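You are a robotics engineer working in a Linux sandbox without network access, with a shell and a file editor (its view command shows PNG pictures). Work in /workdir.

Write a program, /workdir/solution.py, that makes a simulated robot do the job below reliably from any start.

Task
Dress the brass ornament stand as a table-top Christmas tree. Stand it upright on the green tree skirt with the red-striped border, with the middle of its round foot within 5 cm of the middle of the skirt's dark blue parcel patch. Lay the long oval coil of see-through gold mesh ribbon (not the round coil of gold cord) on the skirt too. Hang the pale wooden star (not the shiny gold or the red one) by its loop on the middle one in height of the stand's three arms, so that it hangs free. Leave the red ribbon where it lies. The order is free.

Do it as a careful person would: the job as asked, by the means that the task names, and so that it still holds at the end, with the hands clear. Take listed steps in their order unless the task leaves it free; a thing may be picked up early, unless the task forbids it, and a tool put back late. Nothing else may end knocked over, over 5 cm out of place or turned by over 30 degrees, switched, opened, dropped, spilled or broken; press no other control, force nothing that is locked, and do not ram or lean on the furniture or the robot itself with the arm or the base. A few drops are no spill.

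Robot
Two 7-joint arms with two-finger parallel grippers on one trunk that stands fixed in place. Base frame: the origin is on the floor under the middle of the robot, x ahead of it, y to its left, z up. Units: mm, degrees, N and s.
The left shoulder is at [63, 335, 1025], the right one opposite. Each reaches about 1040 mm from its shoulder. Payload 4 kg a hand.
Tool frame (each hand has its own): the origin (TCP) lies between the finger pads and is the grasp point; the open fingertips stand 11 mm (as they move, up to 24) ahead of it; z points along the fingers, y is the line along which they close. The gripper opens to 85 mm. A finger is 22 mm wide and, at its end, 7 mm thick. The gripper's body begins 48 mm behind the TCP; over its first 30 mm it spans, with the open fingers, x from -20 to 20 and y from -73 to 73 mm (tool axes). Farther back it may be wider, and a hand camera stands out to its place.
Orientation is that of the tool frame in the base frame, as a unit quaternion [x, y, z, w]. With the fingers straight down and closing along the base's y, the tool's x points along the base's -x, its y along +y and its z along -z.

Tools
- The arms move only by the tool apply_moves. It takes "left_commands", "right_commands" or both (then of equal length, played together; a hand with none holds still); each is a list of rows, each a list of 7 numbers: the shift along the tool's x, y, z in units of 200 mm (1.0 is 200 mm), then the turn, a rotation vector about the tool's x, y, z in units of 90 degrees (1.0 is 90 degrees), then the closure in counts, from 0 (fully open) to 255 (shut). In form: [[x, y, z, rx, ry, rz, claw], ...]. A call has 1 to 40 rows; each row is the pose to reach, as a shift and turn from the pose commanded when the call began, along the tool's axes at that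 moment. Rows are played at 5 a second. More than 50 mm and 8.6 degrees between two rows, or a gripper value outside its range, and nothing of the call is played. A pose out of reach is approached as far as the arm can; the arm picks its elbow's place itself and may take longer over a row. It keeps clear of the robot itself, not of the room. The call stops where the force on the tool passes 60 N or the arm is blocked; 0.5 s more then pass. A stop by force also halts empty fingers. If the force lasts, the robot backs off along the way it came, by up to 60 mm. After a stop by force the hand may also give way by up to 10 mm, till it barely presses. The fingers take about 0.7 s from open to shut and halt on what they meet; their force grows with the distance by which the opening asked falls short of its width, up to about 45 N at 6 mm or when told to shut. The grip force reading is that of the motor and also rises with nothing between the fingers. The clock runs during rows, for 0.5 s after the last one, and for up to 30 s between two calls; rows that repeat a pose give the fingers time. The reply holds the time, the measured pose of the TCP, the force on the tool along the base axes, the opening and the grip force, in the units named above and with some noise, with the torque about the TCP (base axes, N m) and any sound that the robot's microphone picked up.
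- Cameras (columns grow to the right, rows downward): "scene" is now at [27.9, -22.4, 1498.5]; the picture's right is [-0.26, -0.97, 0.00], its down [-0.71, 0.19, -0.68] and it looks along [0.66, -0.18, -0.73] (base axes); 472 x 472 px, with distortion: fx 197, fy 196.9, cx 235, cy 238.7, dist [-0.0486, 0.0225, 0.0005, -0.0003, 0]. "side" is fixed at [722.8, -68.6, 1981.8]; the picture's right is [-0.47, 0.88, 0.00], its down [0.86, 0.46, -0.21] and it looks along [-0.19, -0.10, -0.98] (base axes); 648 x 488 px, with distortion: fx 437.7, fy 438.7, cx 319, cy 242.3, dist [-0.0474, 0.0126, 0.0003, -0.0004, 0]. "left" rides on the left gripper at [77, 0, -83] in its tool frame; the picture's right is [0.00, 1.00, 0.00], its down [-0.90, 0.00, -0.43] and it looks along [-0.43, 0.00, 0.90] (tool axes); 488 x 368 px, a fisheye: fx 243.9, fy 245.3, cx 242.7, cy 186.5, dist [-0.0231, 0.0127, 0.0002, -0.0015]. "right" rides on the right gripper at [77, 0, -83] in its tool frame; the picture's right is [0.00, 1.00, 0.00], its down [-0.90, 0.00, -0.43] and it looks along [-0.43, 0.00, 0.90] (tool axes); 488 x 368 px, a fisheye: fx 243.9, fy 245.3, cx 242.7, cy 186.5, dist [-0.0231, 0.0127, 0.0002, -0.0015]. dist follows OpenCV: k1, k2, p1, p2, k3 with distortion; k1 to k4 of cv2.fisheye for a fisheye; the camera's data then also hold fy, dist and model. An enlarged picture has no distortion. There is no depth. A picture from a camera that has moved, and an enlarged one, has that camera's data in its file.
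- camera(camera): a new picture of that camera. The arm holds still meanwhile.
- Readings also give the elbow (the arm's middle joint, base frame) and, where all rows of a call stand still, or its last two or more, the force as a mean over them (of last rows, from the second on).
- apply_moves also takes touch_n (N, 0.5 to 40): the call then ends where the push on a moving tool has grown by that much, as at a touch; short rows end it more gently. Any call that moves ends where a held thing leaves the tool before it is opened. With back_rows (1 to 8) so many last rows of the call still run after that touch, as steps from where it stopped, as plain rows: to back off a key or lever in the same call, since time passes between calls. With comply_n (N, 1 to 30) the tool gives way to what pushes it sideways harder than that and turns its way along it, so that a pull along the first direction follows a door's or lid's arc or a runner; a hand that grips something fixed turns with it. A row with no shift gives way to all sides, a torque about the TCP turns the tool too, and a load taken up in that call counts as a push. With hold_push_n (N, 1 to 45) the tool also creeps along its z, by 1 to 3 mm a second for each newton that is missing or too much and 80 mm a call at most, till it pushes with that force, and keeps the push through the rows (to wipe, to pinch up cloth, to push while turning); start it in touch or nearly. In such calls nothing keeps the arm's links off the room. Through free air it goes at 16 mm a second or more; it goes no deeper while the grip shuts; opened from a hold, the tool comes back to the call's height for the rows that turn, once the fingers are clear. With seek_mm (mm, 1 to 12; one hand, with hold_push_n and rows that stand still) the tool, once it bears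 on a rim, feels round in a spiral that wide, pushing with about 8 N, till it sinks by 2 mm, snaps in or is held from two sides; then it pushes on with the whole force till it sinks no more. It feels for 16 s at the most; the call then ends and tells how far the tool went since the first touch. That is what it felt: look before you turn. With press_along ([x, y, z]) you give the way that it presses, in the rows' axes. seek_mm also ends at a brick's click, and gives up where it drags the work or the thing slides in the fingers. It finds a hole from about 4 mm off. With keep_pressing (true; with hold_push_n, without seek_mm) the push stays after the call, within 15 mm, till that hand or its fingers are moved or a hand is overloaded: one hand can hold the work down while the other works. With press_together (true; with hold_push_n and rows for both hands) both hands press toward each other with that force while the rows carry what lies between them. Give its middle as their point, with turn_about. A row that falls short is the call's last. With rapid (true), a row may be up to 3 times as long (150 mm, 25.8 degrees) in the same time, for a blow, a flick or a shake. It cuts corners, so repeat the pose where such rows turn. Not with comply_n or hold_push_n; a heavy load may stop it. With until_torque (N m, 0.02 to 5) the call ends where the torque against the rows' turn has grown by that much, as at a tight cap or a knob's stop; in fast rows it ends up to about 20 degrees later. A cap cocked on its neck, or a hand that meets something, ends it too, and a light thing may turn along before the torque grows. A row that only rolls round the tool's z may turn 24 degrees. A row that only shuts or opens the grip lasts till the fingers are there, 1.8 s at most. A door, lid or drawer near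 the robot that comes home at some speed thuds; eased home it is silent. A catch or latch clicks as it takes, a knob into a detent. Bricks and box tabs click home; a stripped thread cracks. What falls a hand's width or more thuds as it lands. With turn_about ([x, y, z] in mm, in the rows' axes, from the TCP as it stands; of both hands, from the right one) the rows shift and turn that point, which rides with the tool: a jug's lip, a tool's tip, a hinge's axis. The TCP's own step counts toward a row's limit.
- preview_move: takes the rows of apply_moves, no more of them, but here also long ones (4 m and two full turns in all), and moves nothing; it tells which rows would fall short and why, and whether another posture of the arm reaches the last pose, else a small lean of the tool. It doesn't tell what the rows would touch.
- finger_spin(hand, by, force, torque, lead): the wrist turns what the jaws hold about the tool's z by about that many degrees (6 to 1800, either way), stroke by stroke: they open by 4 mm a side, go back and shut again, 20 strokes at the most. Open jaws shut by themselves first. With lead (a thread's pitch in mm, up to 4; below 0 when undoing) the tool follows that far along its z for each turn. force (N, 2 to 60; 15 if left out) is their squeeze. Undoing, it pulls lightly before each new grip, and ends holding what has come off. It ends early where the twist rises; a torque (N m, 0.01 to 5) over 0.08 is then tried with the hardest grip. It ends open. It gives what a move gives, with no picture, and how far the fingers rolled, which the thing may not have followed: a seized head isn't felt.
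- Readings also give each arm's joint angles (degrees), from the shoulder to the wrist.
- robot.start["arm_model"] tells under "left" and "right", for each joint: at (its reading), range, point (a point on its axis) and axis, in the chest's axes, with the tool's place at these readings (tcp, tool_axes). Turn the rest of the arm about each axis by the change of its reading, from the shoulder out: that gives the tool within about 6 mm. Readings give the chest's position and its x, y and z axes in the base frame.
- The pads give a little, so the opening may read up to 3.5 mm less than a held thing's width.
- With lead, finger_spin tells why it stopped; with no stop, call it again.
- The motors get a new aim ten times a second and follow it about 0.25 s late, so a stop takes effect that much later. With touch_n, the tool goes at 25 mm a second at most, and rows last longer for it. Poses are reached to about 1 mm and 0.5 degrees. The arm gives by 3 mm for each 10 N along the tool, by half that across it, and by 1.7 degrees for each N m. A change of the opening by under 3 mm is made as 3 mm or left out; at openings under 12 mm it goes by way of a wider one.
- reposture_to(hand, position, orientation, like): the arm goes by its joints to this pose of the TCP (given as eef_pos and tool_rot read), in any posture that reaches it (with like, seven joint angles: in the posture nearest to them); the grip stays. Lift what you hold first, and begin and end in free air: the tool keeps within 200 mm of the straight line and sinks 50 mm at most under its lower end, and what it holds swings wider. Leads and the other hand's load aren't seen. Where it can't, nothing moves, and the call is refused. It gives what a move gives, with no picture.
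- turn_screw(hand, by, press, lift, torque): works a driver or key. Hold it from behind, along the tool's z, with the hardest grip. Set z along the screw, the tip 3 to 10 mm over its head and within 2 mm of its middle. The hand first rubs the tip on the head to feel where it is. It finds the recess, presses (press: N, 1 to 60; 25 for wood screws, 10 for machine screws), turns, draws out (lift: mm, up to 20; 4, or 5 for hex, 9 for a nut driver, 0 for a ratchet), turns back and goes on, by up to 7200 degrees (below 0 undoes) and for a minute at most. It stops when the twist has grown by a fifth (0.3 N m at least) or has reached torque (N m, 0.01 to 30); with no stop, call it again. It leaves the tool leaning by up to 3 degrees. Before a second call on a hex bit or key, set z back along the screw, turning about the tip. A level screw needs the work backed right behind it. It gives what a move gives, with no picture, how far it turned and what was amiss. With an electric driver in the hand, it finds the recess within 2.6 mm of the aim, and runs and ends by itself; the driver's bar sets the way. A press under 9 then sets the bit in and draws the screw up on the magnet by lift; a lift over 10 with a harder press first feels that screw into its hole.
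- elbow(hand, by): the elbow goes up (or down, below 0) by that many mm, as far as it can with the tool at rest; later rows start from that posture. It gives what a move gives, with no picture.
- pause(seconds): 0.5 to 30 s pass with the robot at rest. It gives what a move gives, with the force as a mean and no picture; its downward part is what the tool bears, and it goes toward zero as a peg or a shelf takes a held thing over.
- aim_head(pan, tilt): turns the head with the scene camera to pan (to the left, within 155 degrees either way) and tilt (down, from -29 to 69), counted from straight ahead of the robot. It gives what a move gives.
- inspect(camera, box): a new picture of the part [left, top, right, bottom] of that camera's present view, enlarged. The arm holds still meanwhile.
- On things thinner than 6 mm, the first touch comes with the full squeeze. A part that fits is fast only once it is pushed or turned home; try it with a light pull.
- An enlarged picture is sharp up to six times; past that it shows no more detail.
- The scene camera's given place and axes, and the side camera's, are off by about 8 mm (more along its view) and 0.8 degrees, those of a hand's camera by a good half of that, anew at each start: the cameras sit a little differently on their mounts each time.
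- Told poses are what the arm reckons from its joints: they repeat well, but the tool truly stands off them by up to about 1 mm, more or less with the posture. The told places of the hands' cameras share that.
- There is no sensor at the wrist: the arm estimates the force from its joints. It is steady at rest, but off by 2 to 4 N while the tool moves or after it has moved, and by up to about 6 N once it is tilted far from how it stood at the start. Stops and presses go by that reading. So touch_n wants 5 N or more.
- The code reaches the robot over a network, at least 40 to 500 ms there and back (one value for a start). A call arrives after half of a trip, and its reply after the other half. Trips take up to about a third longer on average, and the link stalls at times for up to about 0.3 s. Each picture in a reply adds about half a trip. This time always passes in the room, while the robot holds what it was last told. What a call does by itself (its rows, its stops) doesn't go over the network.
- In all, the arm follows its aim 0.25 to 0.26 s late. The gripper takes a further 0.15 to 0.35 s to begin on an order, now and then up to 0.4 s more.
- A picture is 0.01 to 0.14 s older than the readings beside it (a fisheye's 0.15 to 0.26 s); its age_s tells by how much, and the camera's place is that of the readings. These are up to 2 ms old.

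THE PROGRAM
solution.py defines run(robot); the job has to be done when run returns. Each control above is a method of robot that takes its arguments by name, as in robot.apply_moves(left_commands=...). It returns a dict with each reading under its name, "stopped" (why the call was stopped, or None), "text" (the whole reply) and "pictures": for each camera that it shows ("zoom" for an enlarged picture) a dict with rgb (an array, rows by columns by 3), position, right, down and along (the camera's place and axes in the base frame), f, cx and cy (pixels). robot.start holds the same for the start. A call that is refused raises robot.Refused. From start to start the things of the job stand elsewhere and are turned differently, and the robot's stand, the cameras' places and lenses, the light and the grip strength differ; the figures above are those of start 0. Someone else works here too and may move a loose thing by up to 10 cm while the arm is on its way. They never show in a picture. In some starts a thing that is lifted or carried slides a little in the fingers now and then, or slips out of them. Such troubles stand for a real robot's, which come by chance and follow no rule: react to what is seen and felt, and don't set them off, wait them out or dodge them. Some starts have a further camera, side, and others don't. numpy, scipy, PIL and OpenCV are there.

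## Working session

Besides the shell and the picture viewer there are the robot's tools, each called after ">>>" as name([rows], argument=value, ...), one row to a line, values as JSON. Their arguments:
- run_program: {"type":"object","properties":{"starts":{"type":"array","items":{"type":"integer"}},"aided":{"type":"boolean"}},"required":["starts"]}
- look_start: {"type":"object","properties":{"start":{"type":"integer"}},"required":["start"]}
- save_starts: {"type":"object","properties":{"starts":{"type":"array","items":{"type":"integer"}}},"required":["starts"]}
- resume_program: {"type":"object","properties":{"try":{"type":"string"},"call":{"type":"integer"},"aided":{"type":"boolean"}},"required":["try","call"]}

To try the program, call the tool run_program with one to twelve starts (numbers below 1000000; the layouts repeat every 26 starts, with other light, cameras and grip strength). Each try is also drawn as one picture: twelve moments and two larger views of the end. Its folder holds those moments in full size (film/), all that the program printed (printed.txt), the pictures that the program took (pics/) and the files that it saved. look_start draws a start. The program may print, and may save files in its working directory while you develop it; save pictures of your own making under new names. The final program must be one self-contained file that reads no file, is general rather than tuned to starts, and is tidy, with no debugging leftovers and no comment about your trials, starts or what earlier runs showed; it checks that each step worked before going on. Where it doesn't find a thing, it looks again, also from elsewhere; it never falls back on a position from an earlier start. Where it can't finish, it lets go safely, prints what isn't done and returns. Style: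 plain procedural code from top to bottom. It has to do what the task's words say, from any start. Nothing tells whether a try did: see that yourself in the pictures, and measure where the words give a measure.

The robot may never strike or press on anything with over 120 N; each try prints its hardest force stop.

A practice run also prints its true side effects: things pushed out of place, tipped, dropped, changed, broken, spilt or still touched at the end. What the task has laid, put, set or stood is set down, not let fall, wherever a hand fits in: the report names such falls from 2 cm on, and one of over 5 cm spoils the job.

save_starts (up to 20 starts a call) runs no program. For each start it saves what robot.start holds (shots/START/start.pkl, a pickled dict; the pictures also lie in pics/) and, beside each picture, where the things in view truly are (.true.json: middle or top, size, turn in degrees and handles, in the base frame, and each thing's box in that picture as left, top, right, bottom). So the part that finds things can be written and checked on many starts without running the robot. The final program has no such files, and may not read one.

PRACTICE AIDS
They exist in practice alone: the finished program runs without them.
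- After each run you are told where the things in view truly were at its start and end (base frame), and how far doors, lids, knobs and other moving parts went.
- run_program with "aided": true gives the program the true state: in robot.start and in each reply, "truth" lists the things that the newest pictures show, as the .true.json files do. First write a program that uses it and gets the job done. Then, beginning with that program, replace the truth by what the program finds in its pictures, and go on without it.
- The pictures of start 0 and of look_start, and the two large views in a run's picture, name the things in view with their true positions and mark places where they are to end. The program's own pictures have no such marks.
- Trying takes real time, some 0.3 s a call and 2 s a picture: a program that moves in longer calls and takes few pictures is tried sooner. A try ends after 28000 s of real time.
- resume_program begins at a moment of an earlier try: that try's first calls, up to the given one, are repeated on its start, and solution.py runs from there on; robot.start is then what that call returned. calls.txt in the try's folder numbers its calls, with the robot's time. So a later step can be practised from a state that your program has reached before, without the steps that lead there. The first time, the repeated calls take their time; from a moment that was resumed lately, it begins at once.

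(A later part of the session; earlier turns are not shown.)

View /workdir/view/a.png

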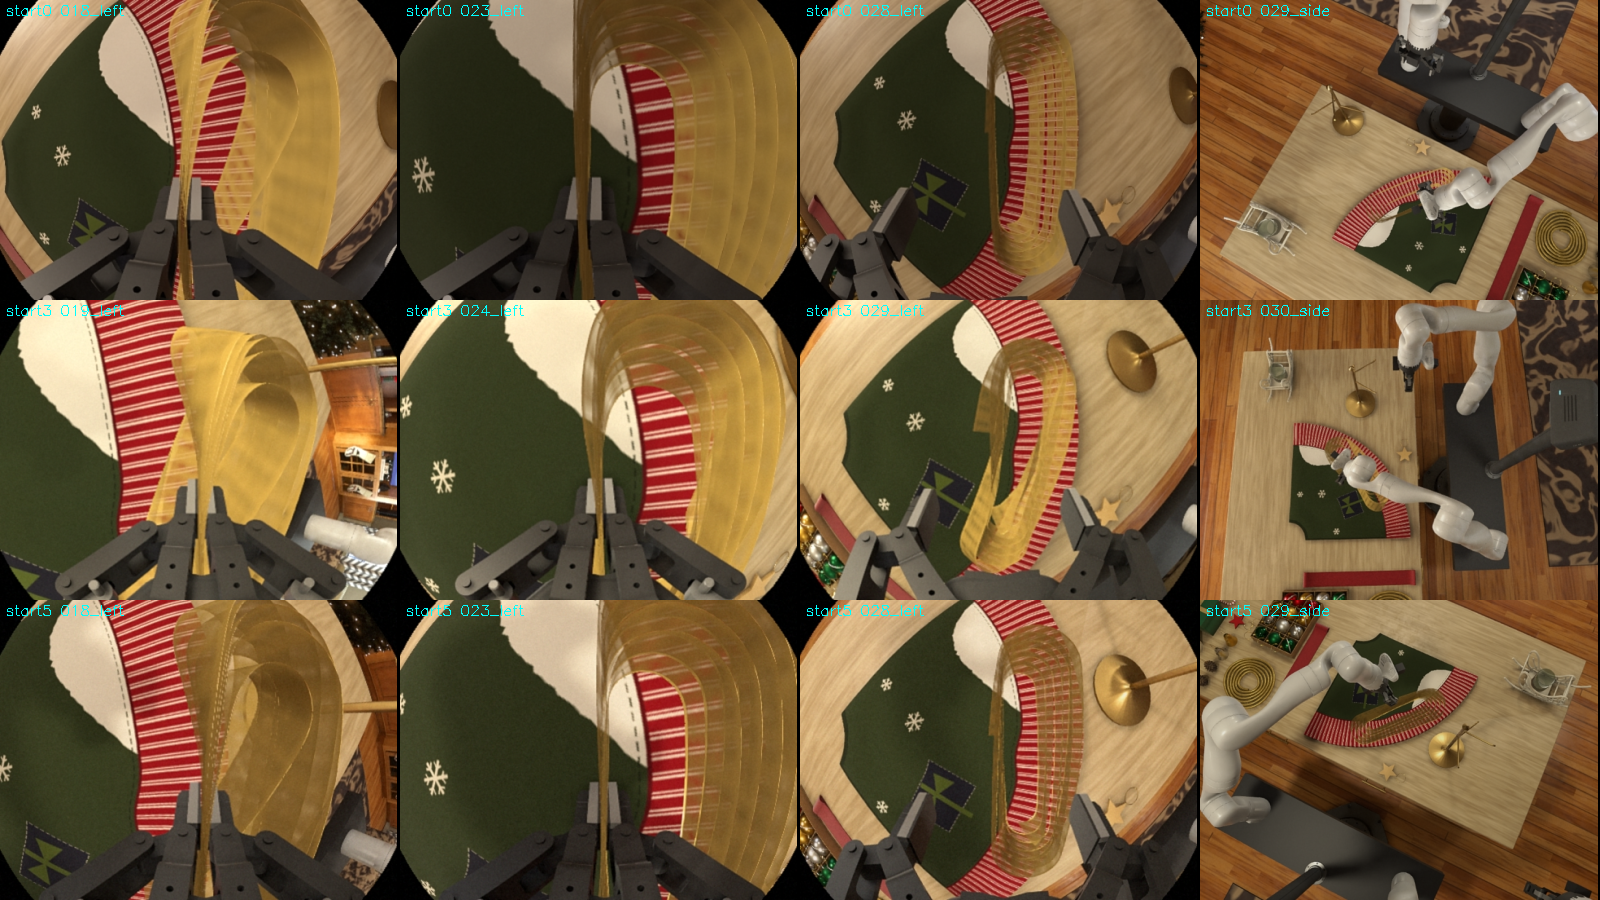

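```bash
cd /workdir && ls -la . sol dev runs && cat sol/p1_move.py
```

```text
.:
total 56
drwxr-xr-x  9 agent agent  4096 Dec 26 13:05 .
drwxr-xr-x 22 root  root   4096 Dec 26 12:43 ..
drwxr-xr-x  2 agent agent  4096 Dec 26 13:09 dev
drwxr-xr-x  2 agent agent  4096 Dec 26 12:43 pics
drwxr-xr-x 10 agent agent  4096 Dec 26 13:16 runs
drwxr-xr-x 28 agent agent  4096 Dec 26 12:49 shots
drwxr-xr-x  2 agent agent  4096 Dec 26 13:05 sol
-rw-r--r--  1 agent agent 19824 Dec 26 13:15 solution.py
drwxr-xr-x  3 agent agent  4096 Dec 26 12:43 start0
drwxr-xr-x  2 agent agent  4096 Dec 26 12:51 view

dev:
total 68
drwxr-xr-x 2 agent agent 4096 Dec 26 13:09 .
drwxr-xr-x 9 agent agent 4096 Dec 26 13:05 ..
-rw-r--r-- 1 agent agent 2477 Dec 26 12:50 base.py
-rw-r--r-- 1 agent agent  665 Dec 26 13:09 cat.py
-rw-r--r-- 1 agent agent 1452 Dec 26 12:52 ex1.py
-rw-r--r-- 1 agent agent 2235 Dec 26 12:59 ex2.py
-rw-r--r-- 1 agent agent 3529 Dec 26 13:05 ex3.py
-rw-r--r-- 1 agent agent 3738 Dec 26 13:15 ex4.py
-rw-r--r-- 1 agent agent 2496 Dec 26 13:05 hooks.py
-rw-r--r-- 1 agent agent 1042 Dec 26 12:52 kin.py
-rw-r--r-- 1 agent agent 2952 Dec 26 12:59 kin2.py
-rw-r--r-- 1 agent agent  588 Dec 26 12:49 mont.py
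-rw-r--r-- 1 agent agent  472 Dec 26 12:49 summ.py
-rw-r--r-- 1 agent agent  846 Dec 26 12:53 t1.py
-rw-r--r-- 1 agent agent 1560 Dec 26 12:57 t2.py
-rw-r--r-- 1 agent agent  257 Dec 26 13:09 t3.py
-rw-r--r-- 1 agent agent 2092 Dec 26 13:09 vis.py

runs:
total 40
drwxr-xr-x 10 agent agent 4096 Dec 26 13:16 .
drwxr-xr-x  9 agent agent 4096 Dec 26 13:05 ..
drwxr-xr-x  4 agent agent 4096 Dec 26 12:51 003_start0
drwxr-xr-x  4 agent agent 4096 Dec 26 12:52 004_start0
drwxr-xr-x  4 agent agent 4096 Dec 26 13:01 005_start2
drwxr-xr-x  4 agent agent 4096 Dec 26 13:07 006_start20
drwxr-xr-x  4 agent agent 4096 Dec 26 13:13 007_start20
drwxr-xr-x  4 agent agent 4096 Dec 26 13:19 008_start0
drwxr-xr-x  4 agent agent 4096 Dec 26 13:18 008_start3
drwxr-xr-x  4 agent agent 4096 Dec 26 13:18 008_start5

sol:
total 24
drwxr-xr-x 2 agent agent  4096 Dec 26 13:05 .
drwxr-xr-x 9 agent agent  4096 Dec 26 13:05 ..
-rw-r--r-- 1 agent agent 13590 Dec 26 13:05 p1_move.py
"""Dress the brass ornament stand as a table-top Christmas tree.

The right hand carries the stand to the skirt's parcel patch and turns it so that its middle arm
faces that hand, then threads the wooden star's loop over this arm. The left hand lays the mesh
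ribbon on the skirt. Things are found by fitting their outlines to the pictures.
Units are mm and degrees, in the robot's base frame unless a comment says otherwise.
"""
import cv2
import numpy as np
from scipy.spatial.transform import Rotation

UP = np.array([0.0, 0.0, 1.0])
OPEN, SHUT = 0, 255

# The stand, from the middle of its foot's underside.
FOOT_RADIUS, FOOT_RIM, POLE_RADIUS, STAND_HEIGHT = 75.0, 8.0, 7.0, 385.0
STAND_ARMS = ((130.0, 199.0), (0.0, 259.0), (65.0, 329.0))   # bearing from the middle arm, height
ARM_RADIUS, ARM_LENGTH, ARM_TIP = 3.0, 100.0, (108.0, 10.0)  # the upturned tip: reach, rise
# The star, from its middle, with x toward the loop.
STAR_POINT, STAR_NOTCH, STAR_THICK, LOOP_AT, LOOP_RADIUS = 42.0, 18.0, 8.0, 61.0, 18.3
# The ribbon's coil, with x along its length.
COIL_STRAIGHT, COIL_OUTER, COIL_INNER, COIL_HEIGHT = 131.0, 59.0, 28.0, 63.0
# The folded skirt: a quarter circle about its apex.
SKIRT_RADIUS, SKIRT_FELT, SKIRT_WAIST, SKIRT_THICK = 560.0, 450.0, 80.0, 10.0

# Balls (x, y, z, radius in the tool frame) that cover a hand with its camera.
HAND_BALLS = np.array([[0, 0, -250, 52], [0, 0, -200, 48], [0, 0, -150, 46], [0, 0, -110, 44], [50, 28, -165, 30],
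                       [50, -28, -165, 30], [80, 0, -97, 27], [0, 48, -62, 28], [0, -48, -62, 28],
                       [0, 48, -25, 20], [0, -48, -25, 20], [0, 46, 3, 12], [0, -46, 3, 12]], float)

now = {}     # the latest readings, each hand's grip order and the arms' geometry
world = {}   # what has been seen: the table's height and the places of the things


# ---------------------------------------------------------------- geometry and kinematics

def heading(bearing):
    a = np.radians(bearing)
    return np.stack([np.cos(a), np.sin(a), np.zeros_like(a)], -1)


def bearing_of(v):
    return np.degrees(np.arctan2(v[..., 1], v[..., 0]))


def wrap(angle):
    return (angle + 180.0) % 360.0 - 180.0


def unit(v):
    return v / (np.linalg.norm(v, axis=-1, keepdims=True) + 1e-12)


def aim(bearing, dip):
    """Tool axes with the fingers along a bearing, dipped below level, and the camera on top."""
    ahead, dip = heading(bearing), np.radians(dip)[..., None]
    z = ahead * np.cos(dip) - UP * np.sin(dip)
    x = ahead * np.sin(dip) + UP * np.cos(dip)
    return np.stack([x, np.cross(z, x), z], -1)


def segment_distance(points, a, b):
    t = np.clip(((points - a) * (b - a)).sum(-1) / (((b - a) ** 2).sum(-1) + 1e-9), 0, 1)
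    return np.linalg.norm(points - a - t[..., None] * (b - a), axis=-1)


def learn_arms(start):
    axes, origin = np.array(start["chest axes"], float).T, np.array(start["chest position"], float)
    for hand, m in start["arm_model"].items():
        u, _, vt = np.linalg.svd(axes @ np.array(m["tool_axes"]).T)
        now[hand + " arm"] = dict(at=np.array(m["at"]), range=np.array(m["range"]), rot=u @ vt,
                                  axis=unit(np.array(m["axis"]) @ axes.T), tcp=axes @ m["tcp"] + origin,
                                  point=np.array(m["point"]) @ axes.T + origin)


def shoulder(hand):
    return now[hand + " arm"]["point"][1]


def forward(hand, q):
    """Tool places, tool axes, joint places and joint axes for rows of joint angles."""
    arm, q = now[hand + " arm"], np.atleast_2d(q)
    rot, shift, points, axes = np.tile(np.eye(3), (len(q), 1, 1)), np.zeros((len(q), 3)), [], []
    for i in range(7):
        points.append(rot @ arm["point"][i] + shift)
        axes.append(rot @ arm["axis"][i])
        k, a = np.cross(np.eye(3), arm["axis"][i]), np.radians(q[:, i] - arm["at"][i])[:, None, None]
        rot = rot @ (np.eye(3) + np.sin(a) * k + (1 - np.cos(a)) * (k @ k))
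        shift = points[-1] - rot @ arm["point"][i]
    return rot @ arm["tcp"] + shift, rot @ arm["rot"], np.stack(points, 1), np.stack(axes, 1)


def inverse(hand, q, place, rot, steps):
    """Least joint motion from q toward tool poses, as the arm itself moves; tells which got there."""
    q = np.array(np.atleast_2d(q), float)
    for step in range(steps + 1):
        tcp, tool, points, axes = forward(hand, q)
        turn = Rotation.from_matrix(rot @ tool.transpose(0, 2, 1)).as_rotvec()
        error = np.concatenate([(place - tcp) / 1000, turn], 1)
        if step == steps:
            return q, np.linalg.norm(error, axis=1) < 3e-3
        jac = np.concatenate([np.cross(axes, tcp[:, None] - points) / 1000, axes], 2)
        dq = np.degrees(jac @ np.linalg.solve(jac.transpose(0, 2, 1) @ jac + 1e-5 * np.eye(6), error[..., None]))[..., 0]
        q += dq * np.minimum(1, 20 / (np.abs(dq).max(1, keepdims=True) + 1e-9))


def slack(hand, q):
    """Degrees left to the nearest joint limit, to a stretched elbow or to a straight wrist."""
    low, high = now[hand + " arm"]["range"].T
    room = np.minimum(q - low, high - q).min(-1)
    return np.minimum(np.minimum(room, q[..., 3] - 15), np.abs(q[..., 5]))


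def arm_balls(hand, q):
    tcp, tool, points, _ = forward(hand, q)
    links = [points[:, a] + t * (points[:, b] - points[:, a]) for a, b in ((1, 3), (3, 5)) for t in (0.25, 0.5, 0.75, 1)]
    hand_balls = tcp[:, None] + HAND_BALLS[:, :3] @ tool.transpose(0, 2, 1)
    return np.concatenate([np.stack(links, 1), hand_balls], 1), np.r_[[62.0] * len(links), HAND_BALLS[:, 3]]


def clearance(hand, q, stand_margin=None, links_only=False):
    """Least gap between an arm and the table top, the coil, the robot and (given a margin) the stand."""
    centres, radii = arm_balls(hand, q)
    if links_only:
        centres, radii = centres[:, :12], radii[:12]
    gap = centres[..., 2] - world["table"] - SKIRT_THICK
    gap = np.minimum(gap, np.hypot(centres[..., 0], centres[..., 1]) - 110)
    plate = np.abs(centres - (shoulder("left") + shoulder("right")) / 2 + [60, 0, 160]) - [130, 440, 30]
    gap = np.minimum(gap, np.linalg.norm(np.maximum(plate, 0), axis=-1))
    other = "left" if hand == "right" else "right"
    others, other_radii = arm_balls(other, joints(other))
    gap = np.minimum(gap, (np.linalg.norm(centres[:, :, None] - others[0], axis=-1) - other_radii).min(-1) - 20)
    if world.get("coil") is not None:
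        middle, half = world["coil"][:3] + 15 * UP, COIL_STRAIGHT * heading(world["coil"][3])
        gap = np.minimum(gap, segment_distance(centres, middle - half, middle + half) - COIL_OUTER)
    if stand_margin is not None and world.get("stand") is not None:
        for a, b, radius in stand_rods(world["stand"][None]):
            gap = np.minimum(gap, segment_distance(centres, a[0], b[0]) - radius - stand_margin)
    return (gap - radii).min(-1)


def stand_rods(poses):
    """The pole, the arms and their tips as (end, end, radius), for rows of x, y, z, middle arm's bearing."""
    foot = poses[:, :3]
    rods = [(foot + 40 * UP, foot + (STAND_HEIGHT - 10) * UP, POLE_RADIUS)]
    for bearing, height in STAND_ARMS:
        root, out = foot + height * UP, heading(poses[:, 3] + bearing)
        rods.append((root + POLE_RADIUS * out, root + ARM_LENGTH * out, ARM_RADIUS))
        rods.append((root + ARM_LENGTH * out, root + ARM_TIP[0] * out + ARM_TIP[1] * UP, ARM_RADIUS))
    return rods


def postures(hand, places, rots, each=24):
    """Elbow-up postures that reach tool poses, with the number of the pose that each one reaches."""
    places, rots = np.reshape(places, (-1, 3)), np.reshape(rots, (-1, 3, 3))
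    index = np.repeat(np.arange(len(places)), each)
    wrist = places - 310 * rots[:, :, 2] - shoulder(hand)
    q = np.random.default_rng(0).uniform(-1, 1, (len(index), 7)) * [30, 20, 50, 20, 140, 90, 120] + [0, 45, 0, 90, 0, 0, 0]
    q[:, 0] += (bearing_of(wrist) * np.sign(now[hand + " arm"]["axis"][0, 2]))[index] + 0.6 * q[:, 2]
    q, reached = inverse(hand, q, places[index], rots[index], 25)
    q = wrap(q)
    good = reached & (slack(hand, q) > 4) & (np.abs(q[:, 2]) < 85) & (q[:, 1] > -35) & (np.abs(q[:, 0]) < 140)
    return q[good], index[good]


def rehearse(hand, q, waypoints, stand_margin=None):
    """Follow straight tool paths (place, bearing, dip per row) from postures q; gives the ease of each.

    The ease is the least of the joints' slack and of the links' clearance on the way.
    """
    ease = np.full(len(q), 90.0)
    for (p0, b0, d0), (p1, b1, d1) in zip(waypoints, waypoints[1:]):
        count = int(max(1, np.max(np.linalg.norm(p1 - p0, axis=-1)) / 45, np.max(np.abs(b1 - b0)) / 9))
        for t in np.arange(1, count + 1) / count:
            q, reached = inverse(hand, q, p0 + t * (p1 - p0), aim(b0 + t * (b1 - b0), d0 + t * (d1 - d0)), 2)
            gap = clearance(hand, q, stand_margin, links_only=True)
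            ease = np.minimum(ease, np.where(reached, np.minimum(slack(hand, q), gap + 15), -90))
    return ease


# ---------------------------------------------------------------- moving

def keep(reply):
    now.update(reply)
    return reply


def joints(hand):
    return np.array(now[hand + "_joint angles"], float)


def tool_pose(hand):
    return np.array(now[hand + "_eef_pos"], float), Rotation.from_quat(now[hand + "_tool_rot"]).as_matrix()


def move(robot, hand, place, rot=None, speed=150.0, touch=None):
    """Move the tool in a straight line, easing in and out; tells whether it arrived unstopped."""
    rot = tool_pose(hand)[1] if rot is None else rot
    for _ in range(6):
        here, axes = tool_pose(hand)
        shift, turn = axes.T @ (place - here), Rotation.from_matrix(axes.T @ rot).as_rotvec(degrees=True)
        count = int(np.ceil(max(7.5 * np.linalg.norm(shift) / speed, np.linalg.norm(turn) / 4.5, 2)))
        t = np.arange(1, count + 1)[:40] / count
        t = t * t * (3 - 2 * t)
        rows = [[*(k * shift / 200).tolist(), *(k * turn / 90).tolist(), now[hand + " grip"]] for k in t]
        guard = {"touch_n": touch} if touch else {}
        if keep(robot.apply_moves(**{hand + "_commands": rows}, **guard))["stopped"]:
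            return False
        missed = np.linalg.norm(tool_pose(hand)[0] - place)
        if count <= 40 and missed < 3:
            return True
        if missed > np.linalg.norm(shift) - 1:
            break
    return False


def set_grip(robot, hand, closure):
    """Open or shut the fingers; gives the opening that they come to."""
    now[hand + " grip"] = closure
    keep(robot.apply_moves(**{hand + "_commands": [[0, 0, 0, 0, 0, 0, closure]] * 3}))
    return now[hand + "_opening"]


def load(robot, hand):
    """The downward force that the resting tool bears."""
    return -keep(robot.pause(seconds=0.6))[hand + "_contact_force"][2]


def route_gaps(hand, starts, ends, carrying):
    """The least clearance along joint-space lines. A carried thing is to stay low and over the table."""
    t = np.linspace(0, 1, 17)[1:, None, None]
    q = (starts + t * (ends - starts)).reshape(-1, 7)
    gap = clearance(hand, q, stand_margin=0)
    if carrying:
        tcp, tool, _, _ = forward(hand, q)
        loop = tcp + 70 * tool[:, :, 0]
        gap = np.minimum(gap, np.minimum(tcp[:, 0] - world["table edge"] + 20, world["table"] + 330 - tcp[:, 2]))
        gap = np.minimum(gap, loop[:, 2] - world["table"] - 30)
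        for a, b, radius in stand_rods(world["stand"][None]):
            gap = np.minimum(gap, segment_distance(loop, a[0], b[0]) - radius - 25)
    return gap.reshape(16, -1).min(0)


def travel(robot, hand, goal, carrying=False):
    """Take the arm to a posture through free air, by way of another posture where that is safer."""
    start, rng = joints(hand), np.random.default_rng(1)
    low, high = now[hand + " arm"]["range"].T
    blend = start + rng.uniform(0, 1, (400, 1)) * (goal - start)
    spread = rng.uniform(0.1, 1, (400, 1)) * rng.normal(size=(400, 7)) * [30, 25, 30, 25, 40, 40, 30]
    vias = np.vstack([(start + goal) / 2, np.clip(blend + spread - [0, 8, 0, 0, 0, 0, 0], low + 10, high - 10)])
    gaps = np.minimum(route_gaps(hand, start, vias, carrying), route_gaps(hand, vias, goal, carrying))
    length = np.linalg.norm(vias - start, axis=1) + np.linalg.norm(goal - vias, axis=1)
    best = np.argmax(np.minimum(gaps, 40) + 0.25 * np.minimum(gaps, 130) - 0.12 * length)
    if gaps[best] < min(5, clearance(hand, start, 0)[0] - 3):
        return False
    pending = [goal] if best == 0 else [goal, vias[best]]
    while pending:
        start, q = joints(hand), pending[-1]
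        reach = np.abs(q - start).max()
        if reach < 60:
            tcp, tool, _, _ = forward(hand, q)
            try:
                reply = robot.reposture_to(hand=hand, position=tcp[0].tolist(), like=q.tolist(),
                                           orientation=Rotation.from_matrix(tool[0]).as_quat().tolist())
                if keep(reply)["stopped"]:
                    return False
                pending.pop()
                continue
            except robot.Refused:
                if reach < 12:
                    return False
        pending.append((start + q) / 2)
    return True


def go_to(robot, hand, place, rot):
    """Take the empty hand to a pose in whichever posture is near and comfortable."""
    q, _ = postures(hand, place, rot, each=80)
    if not len(q):
        return False
    merit = (np.minimum(slack(hand, q), 30) + np.minimum(clearance(hand, q, 0), 60)
             - 0.2 * np.abs(q[:, 2]) - 0.1 * np.abs(q - joints(hand)).sum(1))
    return travel(robot, hand, q[np.argmax(merit)])
```

```bash
cd /workdir && cat dev/hooks.py dev/ex4.py dev/base.py dev/vis.py dev/cat.py
```

```text
# ======================= development hooks =======================
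import pickle as _pickle, time as _time
np.set_printoptions(precision=1, suppress=True, linewidth=200)
_LOG = []
_TRUE = {}
class _Spy:
    def __init__(self, robot):
        self._r = robot; self.Refused = robot.Refused; self.start = robot.start; self.n = 0
        self._truth(robot.start)
    def _truth(self, r):
        for t in r.get('truth', []) or []:
            old = _TRUE.get(t['name'])
            if old and 'centre' in t and t['name'] in ('brass ornament stand', 'wooden star ornament', 'gold wired mesh ribbon', 'tree skirt') and np.linalg.norm(np.array(old['centre']) - t['centre']) > 3:
                print('      ## TRUE', t['name'], old['centre'], '->', t['centre'], t.get('yaw'), t.get('tilt'))
            _TRUE[t['name']] = t
    def __getattr__(self, name):
        f = getattr(self._r, name)
        def call(**kw):
            try:
                r = f(**kw)
            except self._r.Refused as e:
                print('   REFUSED', name, e); raise
            self.n += 1
            self._truth(r)
            hand = kw.get('hand') or ('left' if 'left_commands' in kw else 'right' if 'right_commands' in kw else None)
            if hand and name != 'preview_move':
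                extra = [l for l in r['text'].split('\n') if l.split(':')[0] not in r and 'allow a turn' not in l]
                print('   #%d t%.0f %s %s p%s q%s F%s o%.1f/%.0f %s %s' % (self.n, r['t'], name[:6], hand[0], np.round(r[hand + '_eef_pos']).astype(int).tolist(), np.round(r[hand + '_joint angles']).astype(int).tolist(), r[hand + '_contact_force'], r[hand + '_opening'], r[hand + '_grip_force'], r['stopped'] or '', ' | '.join(extra)[:200]))
            if r.get('pictures'):
                pic = dict(list(r['pictures'].values())[0])
                pic['rgb'] = cv2.imencode('.png', pic['rgb'])[1]
                _LOG.append(dict(n=self.n, tag=now.get('tag'), kw=kw, pic=pic, truth={k: v for k, v in _TRUE.items()}, seen=[t['name'] for t in r.get('truth', []) or []],
                                 now={k: v for k, v in now.items() if k.startswith(('left_', 'right_'))}, world={k: (np.copy(v) if v is not None else None) for k, v in world.items()}))
            return r
        return call
_run = run
def run(robot):
    t0 = _time.process_time()
    try:
        _run(_Spy(robot))
    finally:
        _pickle.dump(_LOG, open('log.pkl', 'wb'))
        print('cpu %.0f s' % (_time.process_time() - t0))

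def look(robot, cam, tag, box=None):
    now['tag'] = tag
    r = robot.inspect(camera=cam, box=box) if box else robot.camera(camera=cam)
    return list(r['pictures'].values())[0]
def tr_stand():
    st = _TRUE['brass ornament stand']
    return np.array([*(np.array(st['centre']) + 17.5 * heading(st['yaw']))[:2], st['foot_top_z'][0], st['yaw'] + 115])
def run(robot):
    keep(robot.start); learn_arms(robot.start)
    now['left grip'] = now['right grip'] = OPEN
    world['table'] = 760.
    world['stand'] = tr_stand()
    star = np.array(_TRUE['wooden star ornament']['centre']) + [0, 23, -4]
    world['table edge'] = star[0] - 65
    coil = np.array(_TRUE['gold wired mesh ribbon']['centre']) * [1, 1, 0] + [0, 0, 760]
    for h in ('left', 'right'):
        move(robot, h, tool_pose(h)[0] * [1, 1, 0] + 1240 * UP)
    def both():
        look(robot, 'left', 'coil'); print({k: v for k, v in _TRUE['gold wired mesh ribbon'].items() if k not in ('box', 'name')})
        c = look(robot, 'side', 'coil')
    V = {-144: 1, 32: 2, 88: 3}[int(_TRUE['brass ornament stand']['yaw'])]
    R = aim(0., 70.)
    go_to(robot, 'left', coil + [0, 0, 200], R)
    g = coil + [42, 42, 34]
    move(robot, 'left', g + 70 * UP, R)
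    move(robot, 'left', g, R, speed=50)
    set_grip(robot, 'left', SHUT)
    lift = {1: 140, 2: 75, 3: 100}[V]
    roll = Rotation.from_rotvec([{1: 0, 2: -35, 3: -20}[V], 0, 0], degrees=True).as_matrix()
    move(robot, 'left', g + [0, -10, lift], roll @ R, speed=50)
    both()
    Z = Rotation.from_rotvec([0, 0, -40], degrees=True).as_matrix()
    e = coil + [-50, -400, 44] + Z @ [42, 42, 0]
    move(robot, 'left', e + Z @ [0, -60, lift], Z @ roll @ R, speed=100)
    both()
    move(robot, 'left', e + Z @ [0, -50, lift * 0.6], Z @ roll @ R, speed=50)
    move(robot, 'left', e, Z @ R, speed=40)
    look(robot, 'left', 'coil')
    set_grip(robot, 'left', 80)
    move(robot, 'left', tool_pose('left')[0] + 200 * UP - 60 * heading(-40.), Z @ R, speed=100)
    set_grip(robot, 'left', OPEN)
    both()
    if V != 1: return
    go_to(robot, 'left', np.array([330, 600, 1150.]), aim(30., 80.))
    # star
    R = aim(-90., 90.)
    g = star + [0, 12.6, 0]
    go_to(robot, 'right', g + 130 * UP, R)
    set_grip(robot, 'right', 0)
    for z in (30, 21, 18, 15, 13, 11, 9):
        move(robot, 'right', g + z * UP, R); print(z, now['right_eef_pos'], load(robot, 'right'))
        if load(robot, 'right') < -4: break
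    move(robot, 'right', g + 30 * UP, R)
    move(robot, 'right', g + 5 * UP, R, speed=8, touch=6); print(now['right_eef_pos'])
    move(robot, 'right', g + 23 * UP, R)
    set_grip(robot, 'right', SHUT); print(now['right_eef_pos'])
    move(robot, 'right', g + 100 * UP, R)
    look(robot, 'right', 'star'); print(_TRUE['wooden star ornament'])
    s = world['stand']; d = heading(s[3]); R = aim(s[3] + 180, 15.)
    loop = 73.6 * R[:, 0] + 19 * R[:, 2]
    pre = s[:3] + 264 * UP + 150 * d - loop
    q, _ = postures('right', pre, R, each=80)
    q = q[np.argmax(np.minimum(slack('right', q), 30) - 0.2 * np.abs(q[:, 2]) - 0.05 * np.abs(q - joints('right')).sum(1))]
    print('travel', travel(robot, 'right', q, carrying=True))
    look(robot, 'right', 'hang'); print(_TRUE['wooden star ornament'])
    move(robot, 'right', pre - 85 * d, R, speed=25, touch=6)
    look(robot, 'right', 'hang'); print(_TRUE['wooden star ornament'])
    move(robot, 'right', pre - 85 * d - 17 * UP, R, speed=25, touch=6)
    look(robot, 'right', 'hang'); print(_TRUE['wooden star ornament'])
    set_grip(robot, 'right', OPEN)
    move(robot, 'right', pre + 10 * d - 17 * UP, R, speed=60)
    for k in range(3):
        look(robot, 'right', 'hang'); print(_TRUE['wooden star ornament']); robot.pause(seconds=2)
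import numpy as np, cv2, pickle
from scipy.spatial.transform import Rotation as Rot, Slerp

S = {}
def note(r):
    S['r'] = r
    return r
def pose(hand):
    r = S['r']
    return np.array(r[hand + '_eef_pos'], float), Rot.from_quat(r[hand + '_tool_rot']).as_matrix()
def frame(z, x):
    z = np.array(z, float); z /= np.linalg.norm(z)
    x = np.array(x, float); x = x - z * (x @ z); x /= np.linalg.norm(x)
    return np.stack([x, np.cross(z, x), z], 1)
GRIP = {'left': 0, 'right': 0}
def rows_to(hand, p, R, step=40., turn=7., grip=None):
    p0, R0 = pose(hand)
    d = R0.T @ (np.array(p, float) - p0); w = Rot.from_matrix(R0.T @ R).as_rotvec(degrees=True)
    n = int(max(1, np.ceil(np.linalg.norm(d) / step), np.ceil(np.linalg.norm(w) / turn)))
    g = GRIP[hand] if grip is None else grip
    return [[*(d * k / n / 200), *(w * k / n / 90), g] for k in range(1, n + 1)]
def move(robot, hand, p, R=None, step=40., turn=7., **kw):
    if R is None: R = pose(hand)[1]
    while True:
        rows = rows_to(hand, p, R, step, turn)
        r = note(robot.apply_moves(**{hand + '_commands': [list(map(float, x)) for x in rows[:40]]}, **kw))
        if len(rows) <= 40 or r['stopped']: break
    q, Q = pose(hand)
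    print('move', hand, np.round(p), '->', q, 'ang err %.1f' % np.degrees(Rot.from_matrix(Q.T @ R).magnitude()), r['stopped'], r[hand+'_contact_force'], r[hand + '_joint angles'], 'open', r[hand+'_opening'])
    return r
def grip(robot, hand, g):
    GRIP[hand] = g
    r = note(robot.apply_moves(**{hand + '_commands': [[0, 0, 0, 0, 0, 0, g]] * 3}))
    print('grip', hand, g, r[hand + '_opening'], r[hand + '_grip_force'], r[hand+'_contact_force'])
    return r
def project(c, P):
    P = np.asarray(P, float) - c['position']
    x, y, z = P @ c['right'], P @ c['down'], P @ c['along']
    k = c.get('dist')
    if c.get('model') == 'fisheye':
        r = np.hypot(x, y) + 1e-12; t = np.arctan2(r, z); t2 = t * t
        s = t * (1 + t2 * (k[0] + t2 * (k[1] + t2 * (k[2] + t2 * k[3])))) / r
        u, v = x * s, y * s
    else:
        u, v = x / z, y / z
        if k is not None:
            r2 = u * u + v * v; s = 1 + r2 * (k[0] + r2 * (k[1] + r2 * k[4]))
            u, v = u * s + 2 * k[2] * u * v + k[3] * (r2 + 2 * u * u), v * s + k[2] * (r2 + 2 * v * v) + 2 * k[3] * u * v
    return np.stack([c['cx'] + c['f'] * u, c['cy'] + c.get('fy', c['f']) * v], -1)
def truth(r, name):
    for t in r.get('truth', []):
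        if t['name'] == name: return t
import numpy as np, json, cv2
from PIL import Image
import sys; sys.path.insert(0,'/workdir/dev')
from base import project
def load(f):
    c=json.load(open(f[:-4]+'.json'))
    c={k:(np.array(v) if isinstance(v,list) else v) for k,v in c.items()}
    c['rgb']=np.array(Image.open(f).convert('RGB')); return c
def rays(c,uv):
    uv=np.asarray(uv,float)
    x=(uv[...,0]-c['cx'])/c['f']; y=(uv[...,1]-c['cy'])/c.get('fy',c['f'])
    k=c.get('dist')
    if c.get('model')=='fisheye':
        rd=np.hypot(x,y)+1e-12; t=rd.copy()
        for _ in range(6):
            t2=t*t; t=rd/(1+t2*(k[0]+t2*(k[1]+t2*(k[2]+t2*k[3]))))
        d=np.stack([x/rd*np.sin(t),y/rd*np.sin(t),np.cos(t)],-1)
    else:
        u,v=x,y
        if k is not None:
            for _ in range(8):
                r2=u*u+v*v; s=1+r2*(k[0]+r2*(k[1]+r2*k[4]))
                u,v=(x-2*k[2]*u*v-k[3]*(r2+2*u*u))/s,(y-k[2]*(r2+2*v*v)-2*k[3]*u*v)/s
        d=np.stack([u,v,np.ones_like(u)],-1)
    d=d@np.stack([c['right'],c['down'],c['along']])
    return d/np.linalg.norm(d,axis=-1,keepdims=True)
def onz(c,uv,z):
    d=rays(c,uv); return c['position']+d*((z-c['position'][2])/d[...,2])[...,None]
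def tri(obs):
    A=np.zeros((3,3));b=np.zeros(3)
    for c,uv in obs:
        d=rays(c,uv); P=np.eye(3)-np.outer(d,d); A+=P; b+=P@c['position']
    X=np.linalg.solve(A,b)
    return X,[np.linalg.norm(np.cross(rays(c,uv),X-c['position'])) for c,uv in obs]
def rectify(c,x0,x1,y0,y1,z,res):
    X,Y=np.meshgrid(np.arange(x1,x0,-res),np.arange(y1,y0,-res),indexing='ij')
    uv=project(c,np.stack([X,Y,np.full_like(X,z)],-1)).astype(np.float32)
    return cv2.remap(c['rgb'],uv[...,0],uv[...,1],cv2.INTER_CUBIC)
def grid(im,x1,y1,res,step):
    im=im.copy()
    for x in np.arange(np.floor(x1/step)*step,x1-im.shape[0]*res,-step):
        r=int(round((x1-x)/res)); im[r,::4]=(0,255,255); cv2.putText(im,'%d'%x,(0,r),0,0.35,(0,0,255),1)
    for y in np.arange(np.floor(y1/step)*step,y1-im.shape[1]*res,-step):
        r=int(round((y1-y)/res)); im[::4,r]=(0,255,255); cv2.putText(im,'%d'%y,(r,10),0,0.35,(0,0,255),1)
    return im
import sys, numpy as np, cv2
from PIL import Image
out=sys.argv[1]; nc=int(sys.argv[2]); fs=sys.argv[3:]
import os
W=int(os.environ.get('W',400)); H=int(os.environ.get('H',W*3//4))
nr=(len(fs)+nc-1)//nc
M=np.zeros((nr*H,nc*W,3),np.uint8)
for k,f in enumerate(fs):
    im=np.array(Image.open(f).convert('RGB')); s=min(W/im.shape[1],H/im.shape[0])
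    im=cv2.resize(im,(int(im.shape[1]*s),int(im.shape[0]*s)),interpolation=cv2.INTER_AREA)
    cv2.putText(im,f.split('/')[1].split('_')[-1]+' '+f.split('/')[-1][:-4],(5,15),0,0.5,(0,255,255),1)
    M[k//nc*H:k//nc*H+im.shape[0],k%nc*W:k%nc*W+im.shape[1]]=im
Image.fromarray(M).save('view/'+out+'.png'); print(M.shape)
```

View /workdir/start0/pics/000_scene.png

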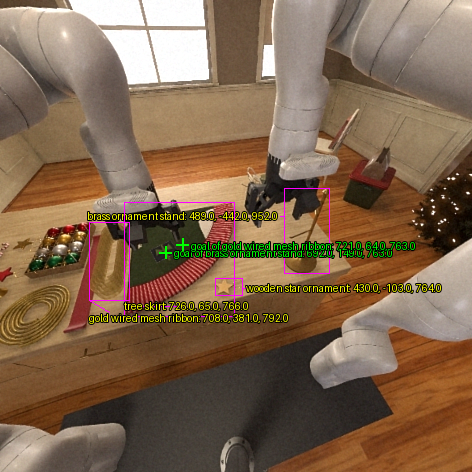

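View /workdir/start0/pics/000_side.png

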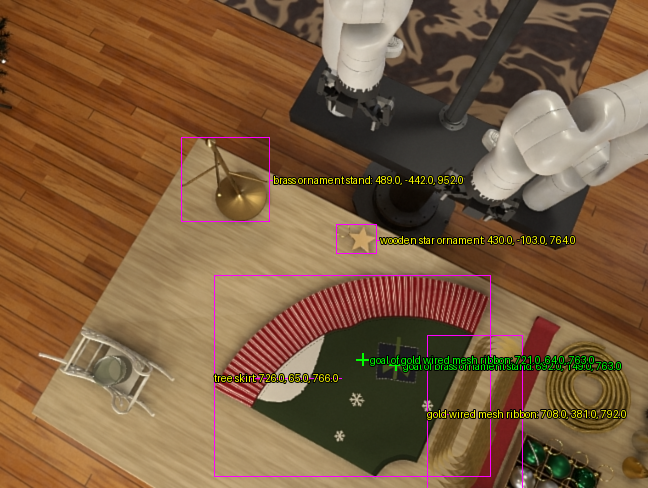

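```bash
cd /workdir && cat shots/0/pics/000_scene.true.json | head -c 5000; echo; ls runs/008_start0/pics; tail -40 runs/008_start0/printed.txt
```

```text
{"time_s": 0.0, "things": [{"name": "brass ornament stand", "centre": [489.0, -442.0, 952.0], "size": [185.0, 201.0, 385.0], "yaw": -144.0, "tilt": 0, "foot_top_z": [760.0, 1145.0], "box": [284, 188, 329, 273]}, {"name": "tree skirt", "centre": [726.0, 65.0, 766.0], "corners": [[579.0, -86.0, 762.0], [974.0, -250.0, 763.0], [895.0, 309.0, 762.0], [415.0, 310.0, 762.0]], "top_z": 776.0, "own_corners": [[579.0, -86.0, 771.0], [580.0, -86.0, 776.0], [579.0, -86.0, 762.0], [579.0, -86.0, 767.0]], "lies_open": 0.26, "box": [124, 202, 234, 316]}, {"name": "gold wired mesh ribbon", "centre": [708.0, 381.0, 792.0], "corners": [[511.0, 349.0, 760.0], [893.0, 347.0, 760.0], [889.0, 428.0, 760.0], [515.0, 416.0, 760.0]], "top_z": 823.0, "own_corners": [[570.0, 375.0, 760.0], [570.0, 375.0, 823.0], [731.0, 442.0, 823.0], [731.0, 442.0, 760.0]], "lies_open": 0.14, "box": [89, 222, 129, 300]}, {"name": "wooden star ornament", "centre": [430.0, -103.0, 764.0], "size": [80.0, 8.0, 114.0], "yaw": 180.0, "tilt": 90, "foot_top_z": [760.0, 768.0], "box": [215, 278, 242, 295]}, {"name": "middle arm of the stand", "top": [536.0, -486.0, 1022.0], "size": [6.0, 60.0], "yaw": 61.0}]}
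000_left.json
000_left.png
000_right.json
000_right.png
000_scene.json
000_scene.png
000_side.json
000_side.png
014_left.json
014_left.png
015_side.json
015_side.png
018_left.json
018_left.png
019_side.json
019_side.png
023_left.json
023_left.png
028_left.json
028_left.png
029_side.json
029_side.png
079_right.json
079_right.png
   #34 t83 apply_ r p[430, -68, 789] q[38, 39, 5, 104, -5, 37, -121] F[1.3, 1.5, 0.3] o85.1/0  
30 [429.8, -67.5, 789.4] -0.2
   #37 t87 apply_ r p[430, -68, 781] q[39, 40, 5, 105, -5, 35, -121] F[0.8, 1.6, 0.8] o85.1/0  
21 [430.2, -67.6, 781.2] -0.7
   #40 t91 apply_ r p[430, -67, 777] q[38, 41, 4, 104, -5, 35, -120] F[1.6, 1.2, 0.6] o85.1/0  
18 [430.1, -66.8, 777.4] -0.7
   #43 t95 apply_ r p[430, -68, 775] q[38, 41, 4, 105, -5, 35, -120] F[1.5, 1.1, 0.5] o85.1/0  
15 [429.9, -67.8, 774.9] -0.5
   #46 t99 apply_ r p[430, -68, 774] q[38, 41, 4, 105, -5, 35, -120] F[1.0, 1.3, 1.0] o85.1/0  
13 [430.2, -67.6, 773.5] -1.0
   #49 t103 apply_ r p[430, -67, 770] q[38, 41, 4, 105, -5, 34, -120] F[0.7, 1.2, 3.1] o85.1/0  
11 [429.5, -66.7, 770.4] -1.5
   #52 t107 apply_ r p[430, -67, 770] q[38, 41, 5, 105, -6, 34, -121] F[0.8, 2.3, 4.6] o85.1/1  
9 [429.8, -67.0, 770.4] -4.8
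   #55 t111 apply_ r p[430, -68, 789] q[38, 39, 5, 104, -5, 36, -120] F[0.6, 1.4, 1.1] o85.1/0  
   #56 t116 apply_ r p[430, -67, 771] q[38, 41, 5, 105, -6, 34, -120] F[1.1, 0.1, 1.7] o85.1/1 stopped in row 19 (right hand): the force on the tool changed by as much as was asked; the commanded pose now lies on the row's line, as far along as the tool got 
[430.3, -67.4, 770.6]
   #57 t117 apply_ r p[430, -68, 783] q[39, 40, 5, 105, -6, 36, -120] F[2.1, 0.9, 0.5] o85.1/0  
      ## TRUE wooden star ornament [430.0, -103.0, 764.0] -> [434.0, -103.0, 764.0] -180.0 90
   #58 t120 apply_ r p[430, -66, 792] q[39, 39, 5, 104, -6, 37, -120] F[1.3, 1.0, 1.4] o0.0/33 stopped in row 1 (right hand): the held thing left the tool; the commanded pose is now the measured one 
[429.6, -66.1, 791.6]
   #59 t121 apply_ r p[430, -67, 821] q[39, 36, 6, 103, -5, 42, -120] F[2.9, 0.9, 0.4] o0.0/34 stopped in row 2 (right hand): the held thing left the tool; the commanded pose is now the measured one 
{'name': 'wooden star ornament', 'centre': [434.0, -103.0, 764.0], 'size': [80.0, 8.0, 114.0], 'yaw': -180.0, 'tilt': 90, 'foot_top_z': [760.0, 768.0]}
cpu 2 s
Traceback (most recent call last):
  File "solution.py", line 399, in run
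    _run(_Spy(robot))
    ~~~~^^^^^^^^^^^^^
  File "solution.py", line 347, in run
    q = q[np.argmax(np.minimum(slack('right', q), 30) - 0.2 * np.abs(q[:, 2]) - 0.05 * np.abs(q - joints('right')).sum(1))]
          ~~~~~~~~~^^^^^^^^^^^^^^^^^^^^^^^^^^^^^^^^^^^^^^^^^^^^^^^^^^^^^^^^^^^^^^^^^^^^^^^^^^^^^^^^^^^^^^^^^^^^^^^^^^^^^^^
ValueError: attempt to get argmax of an empty sequence
```

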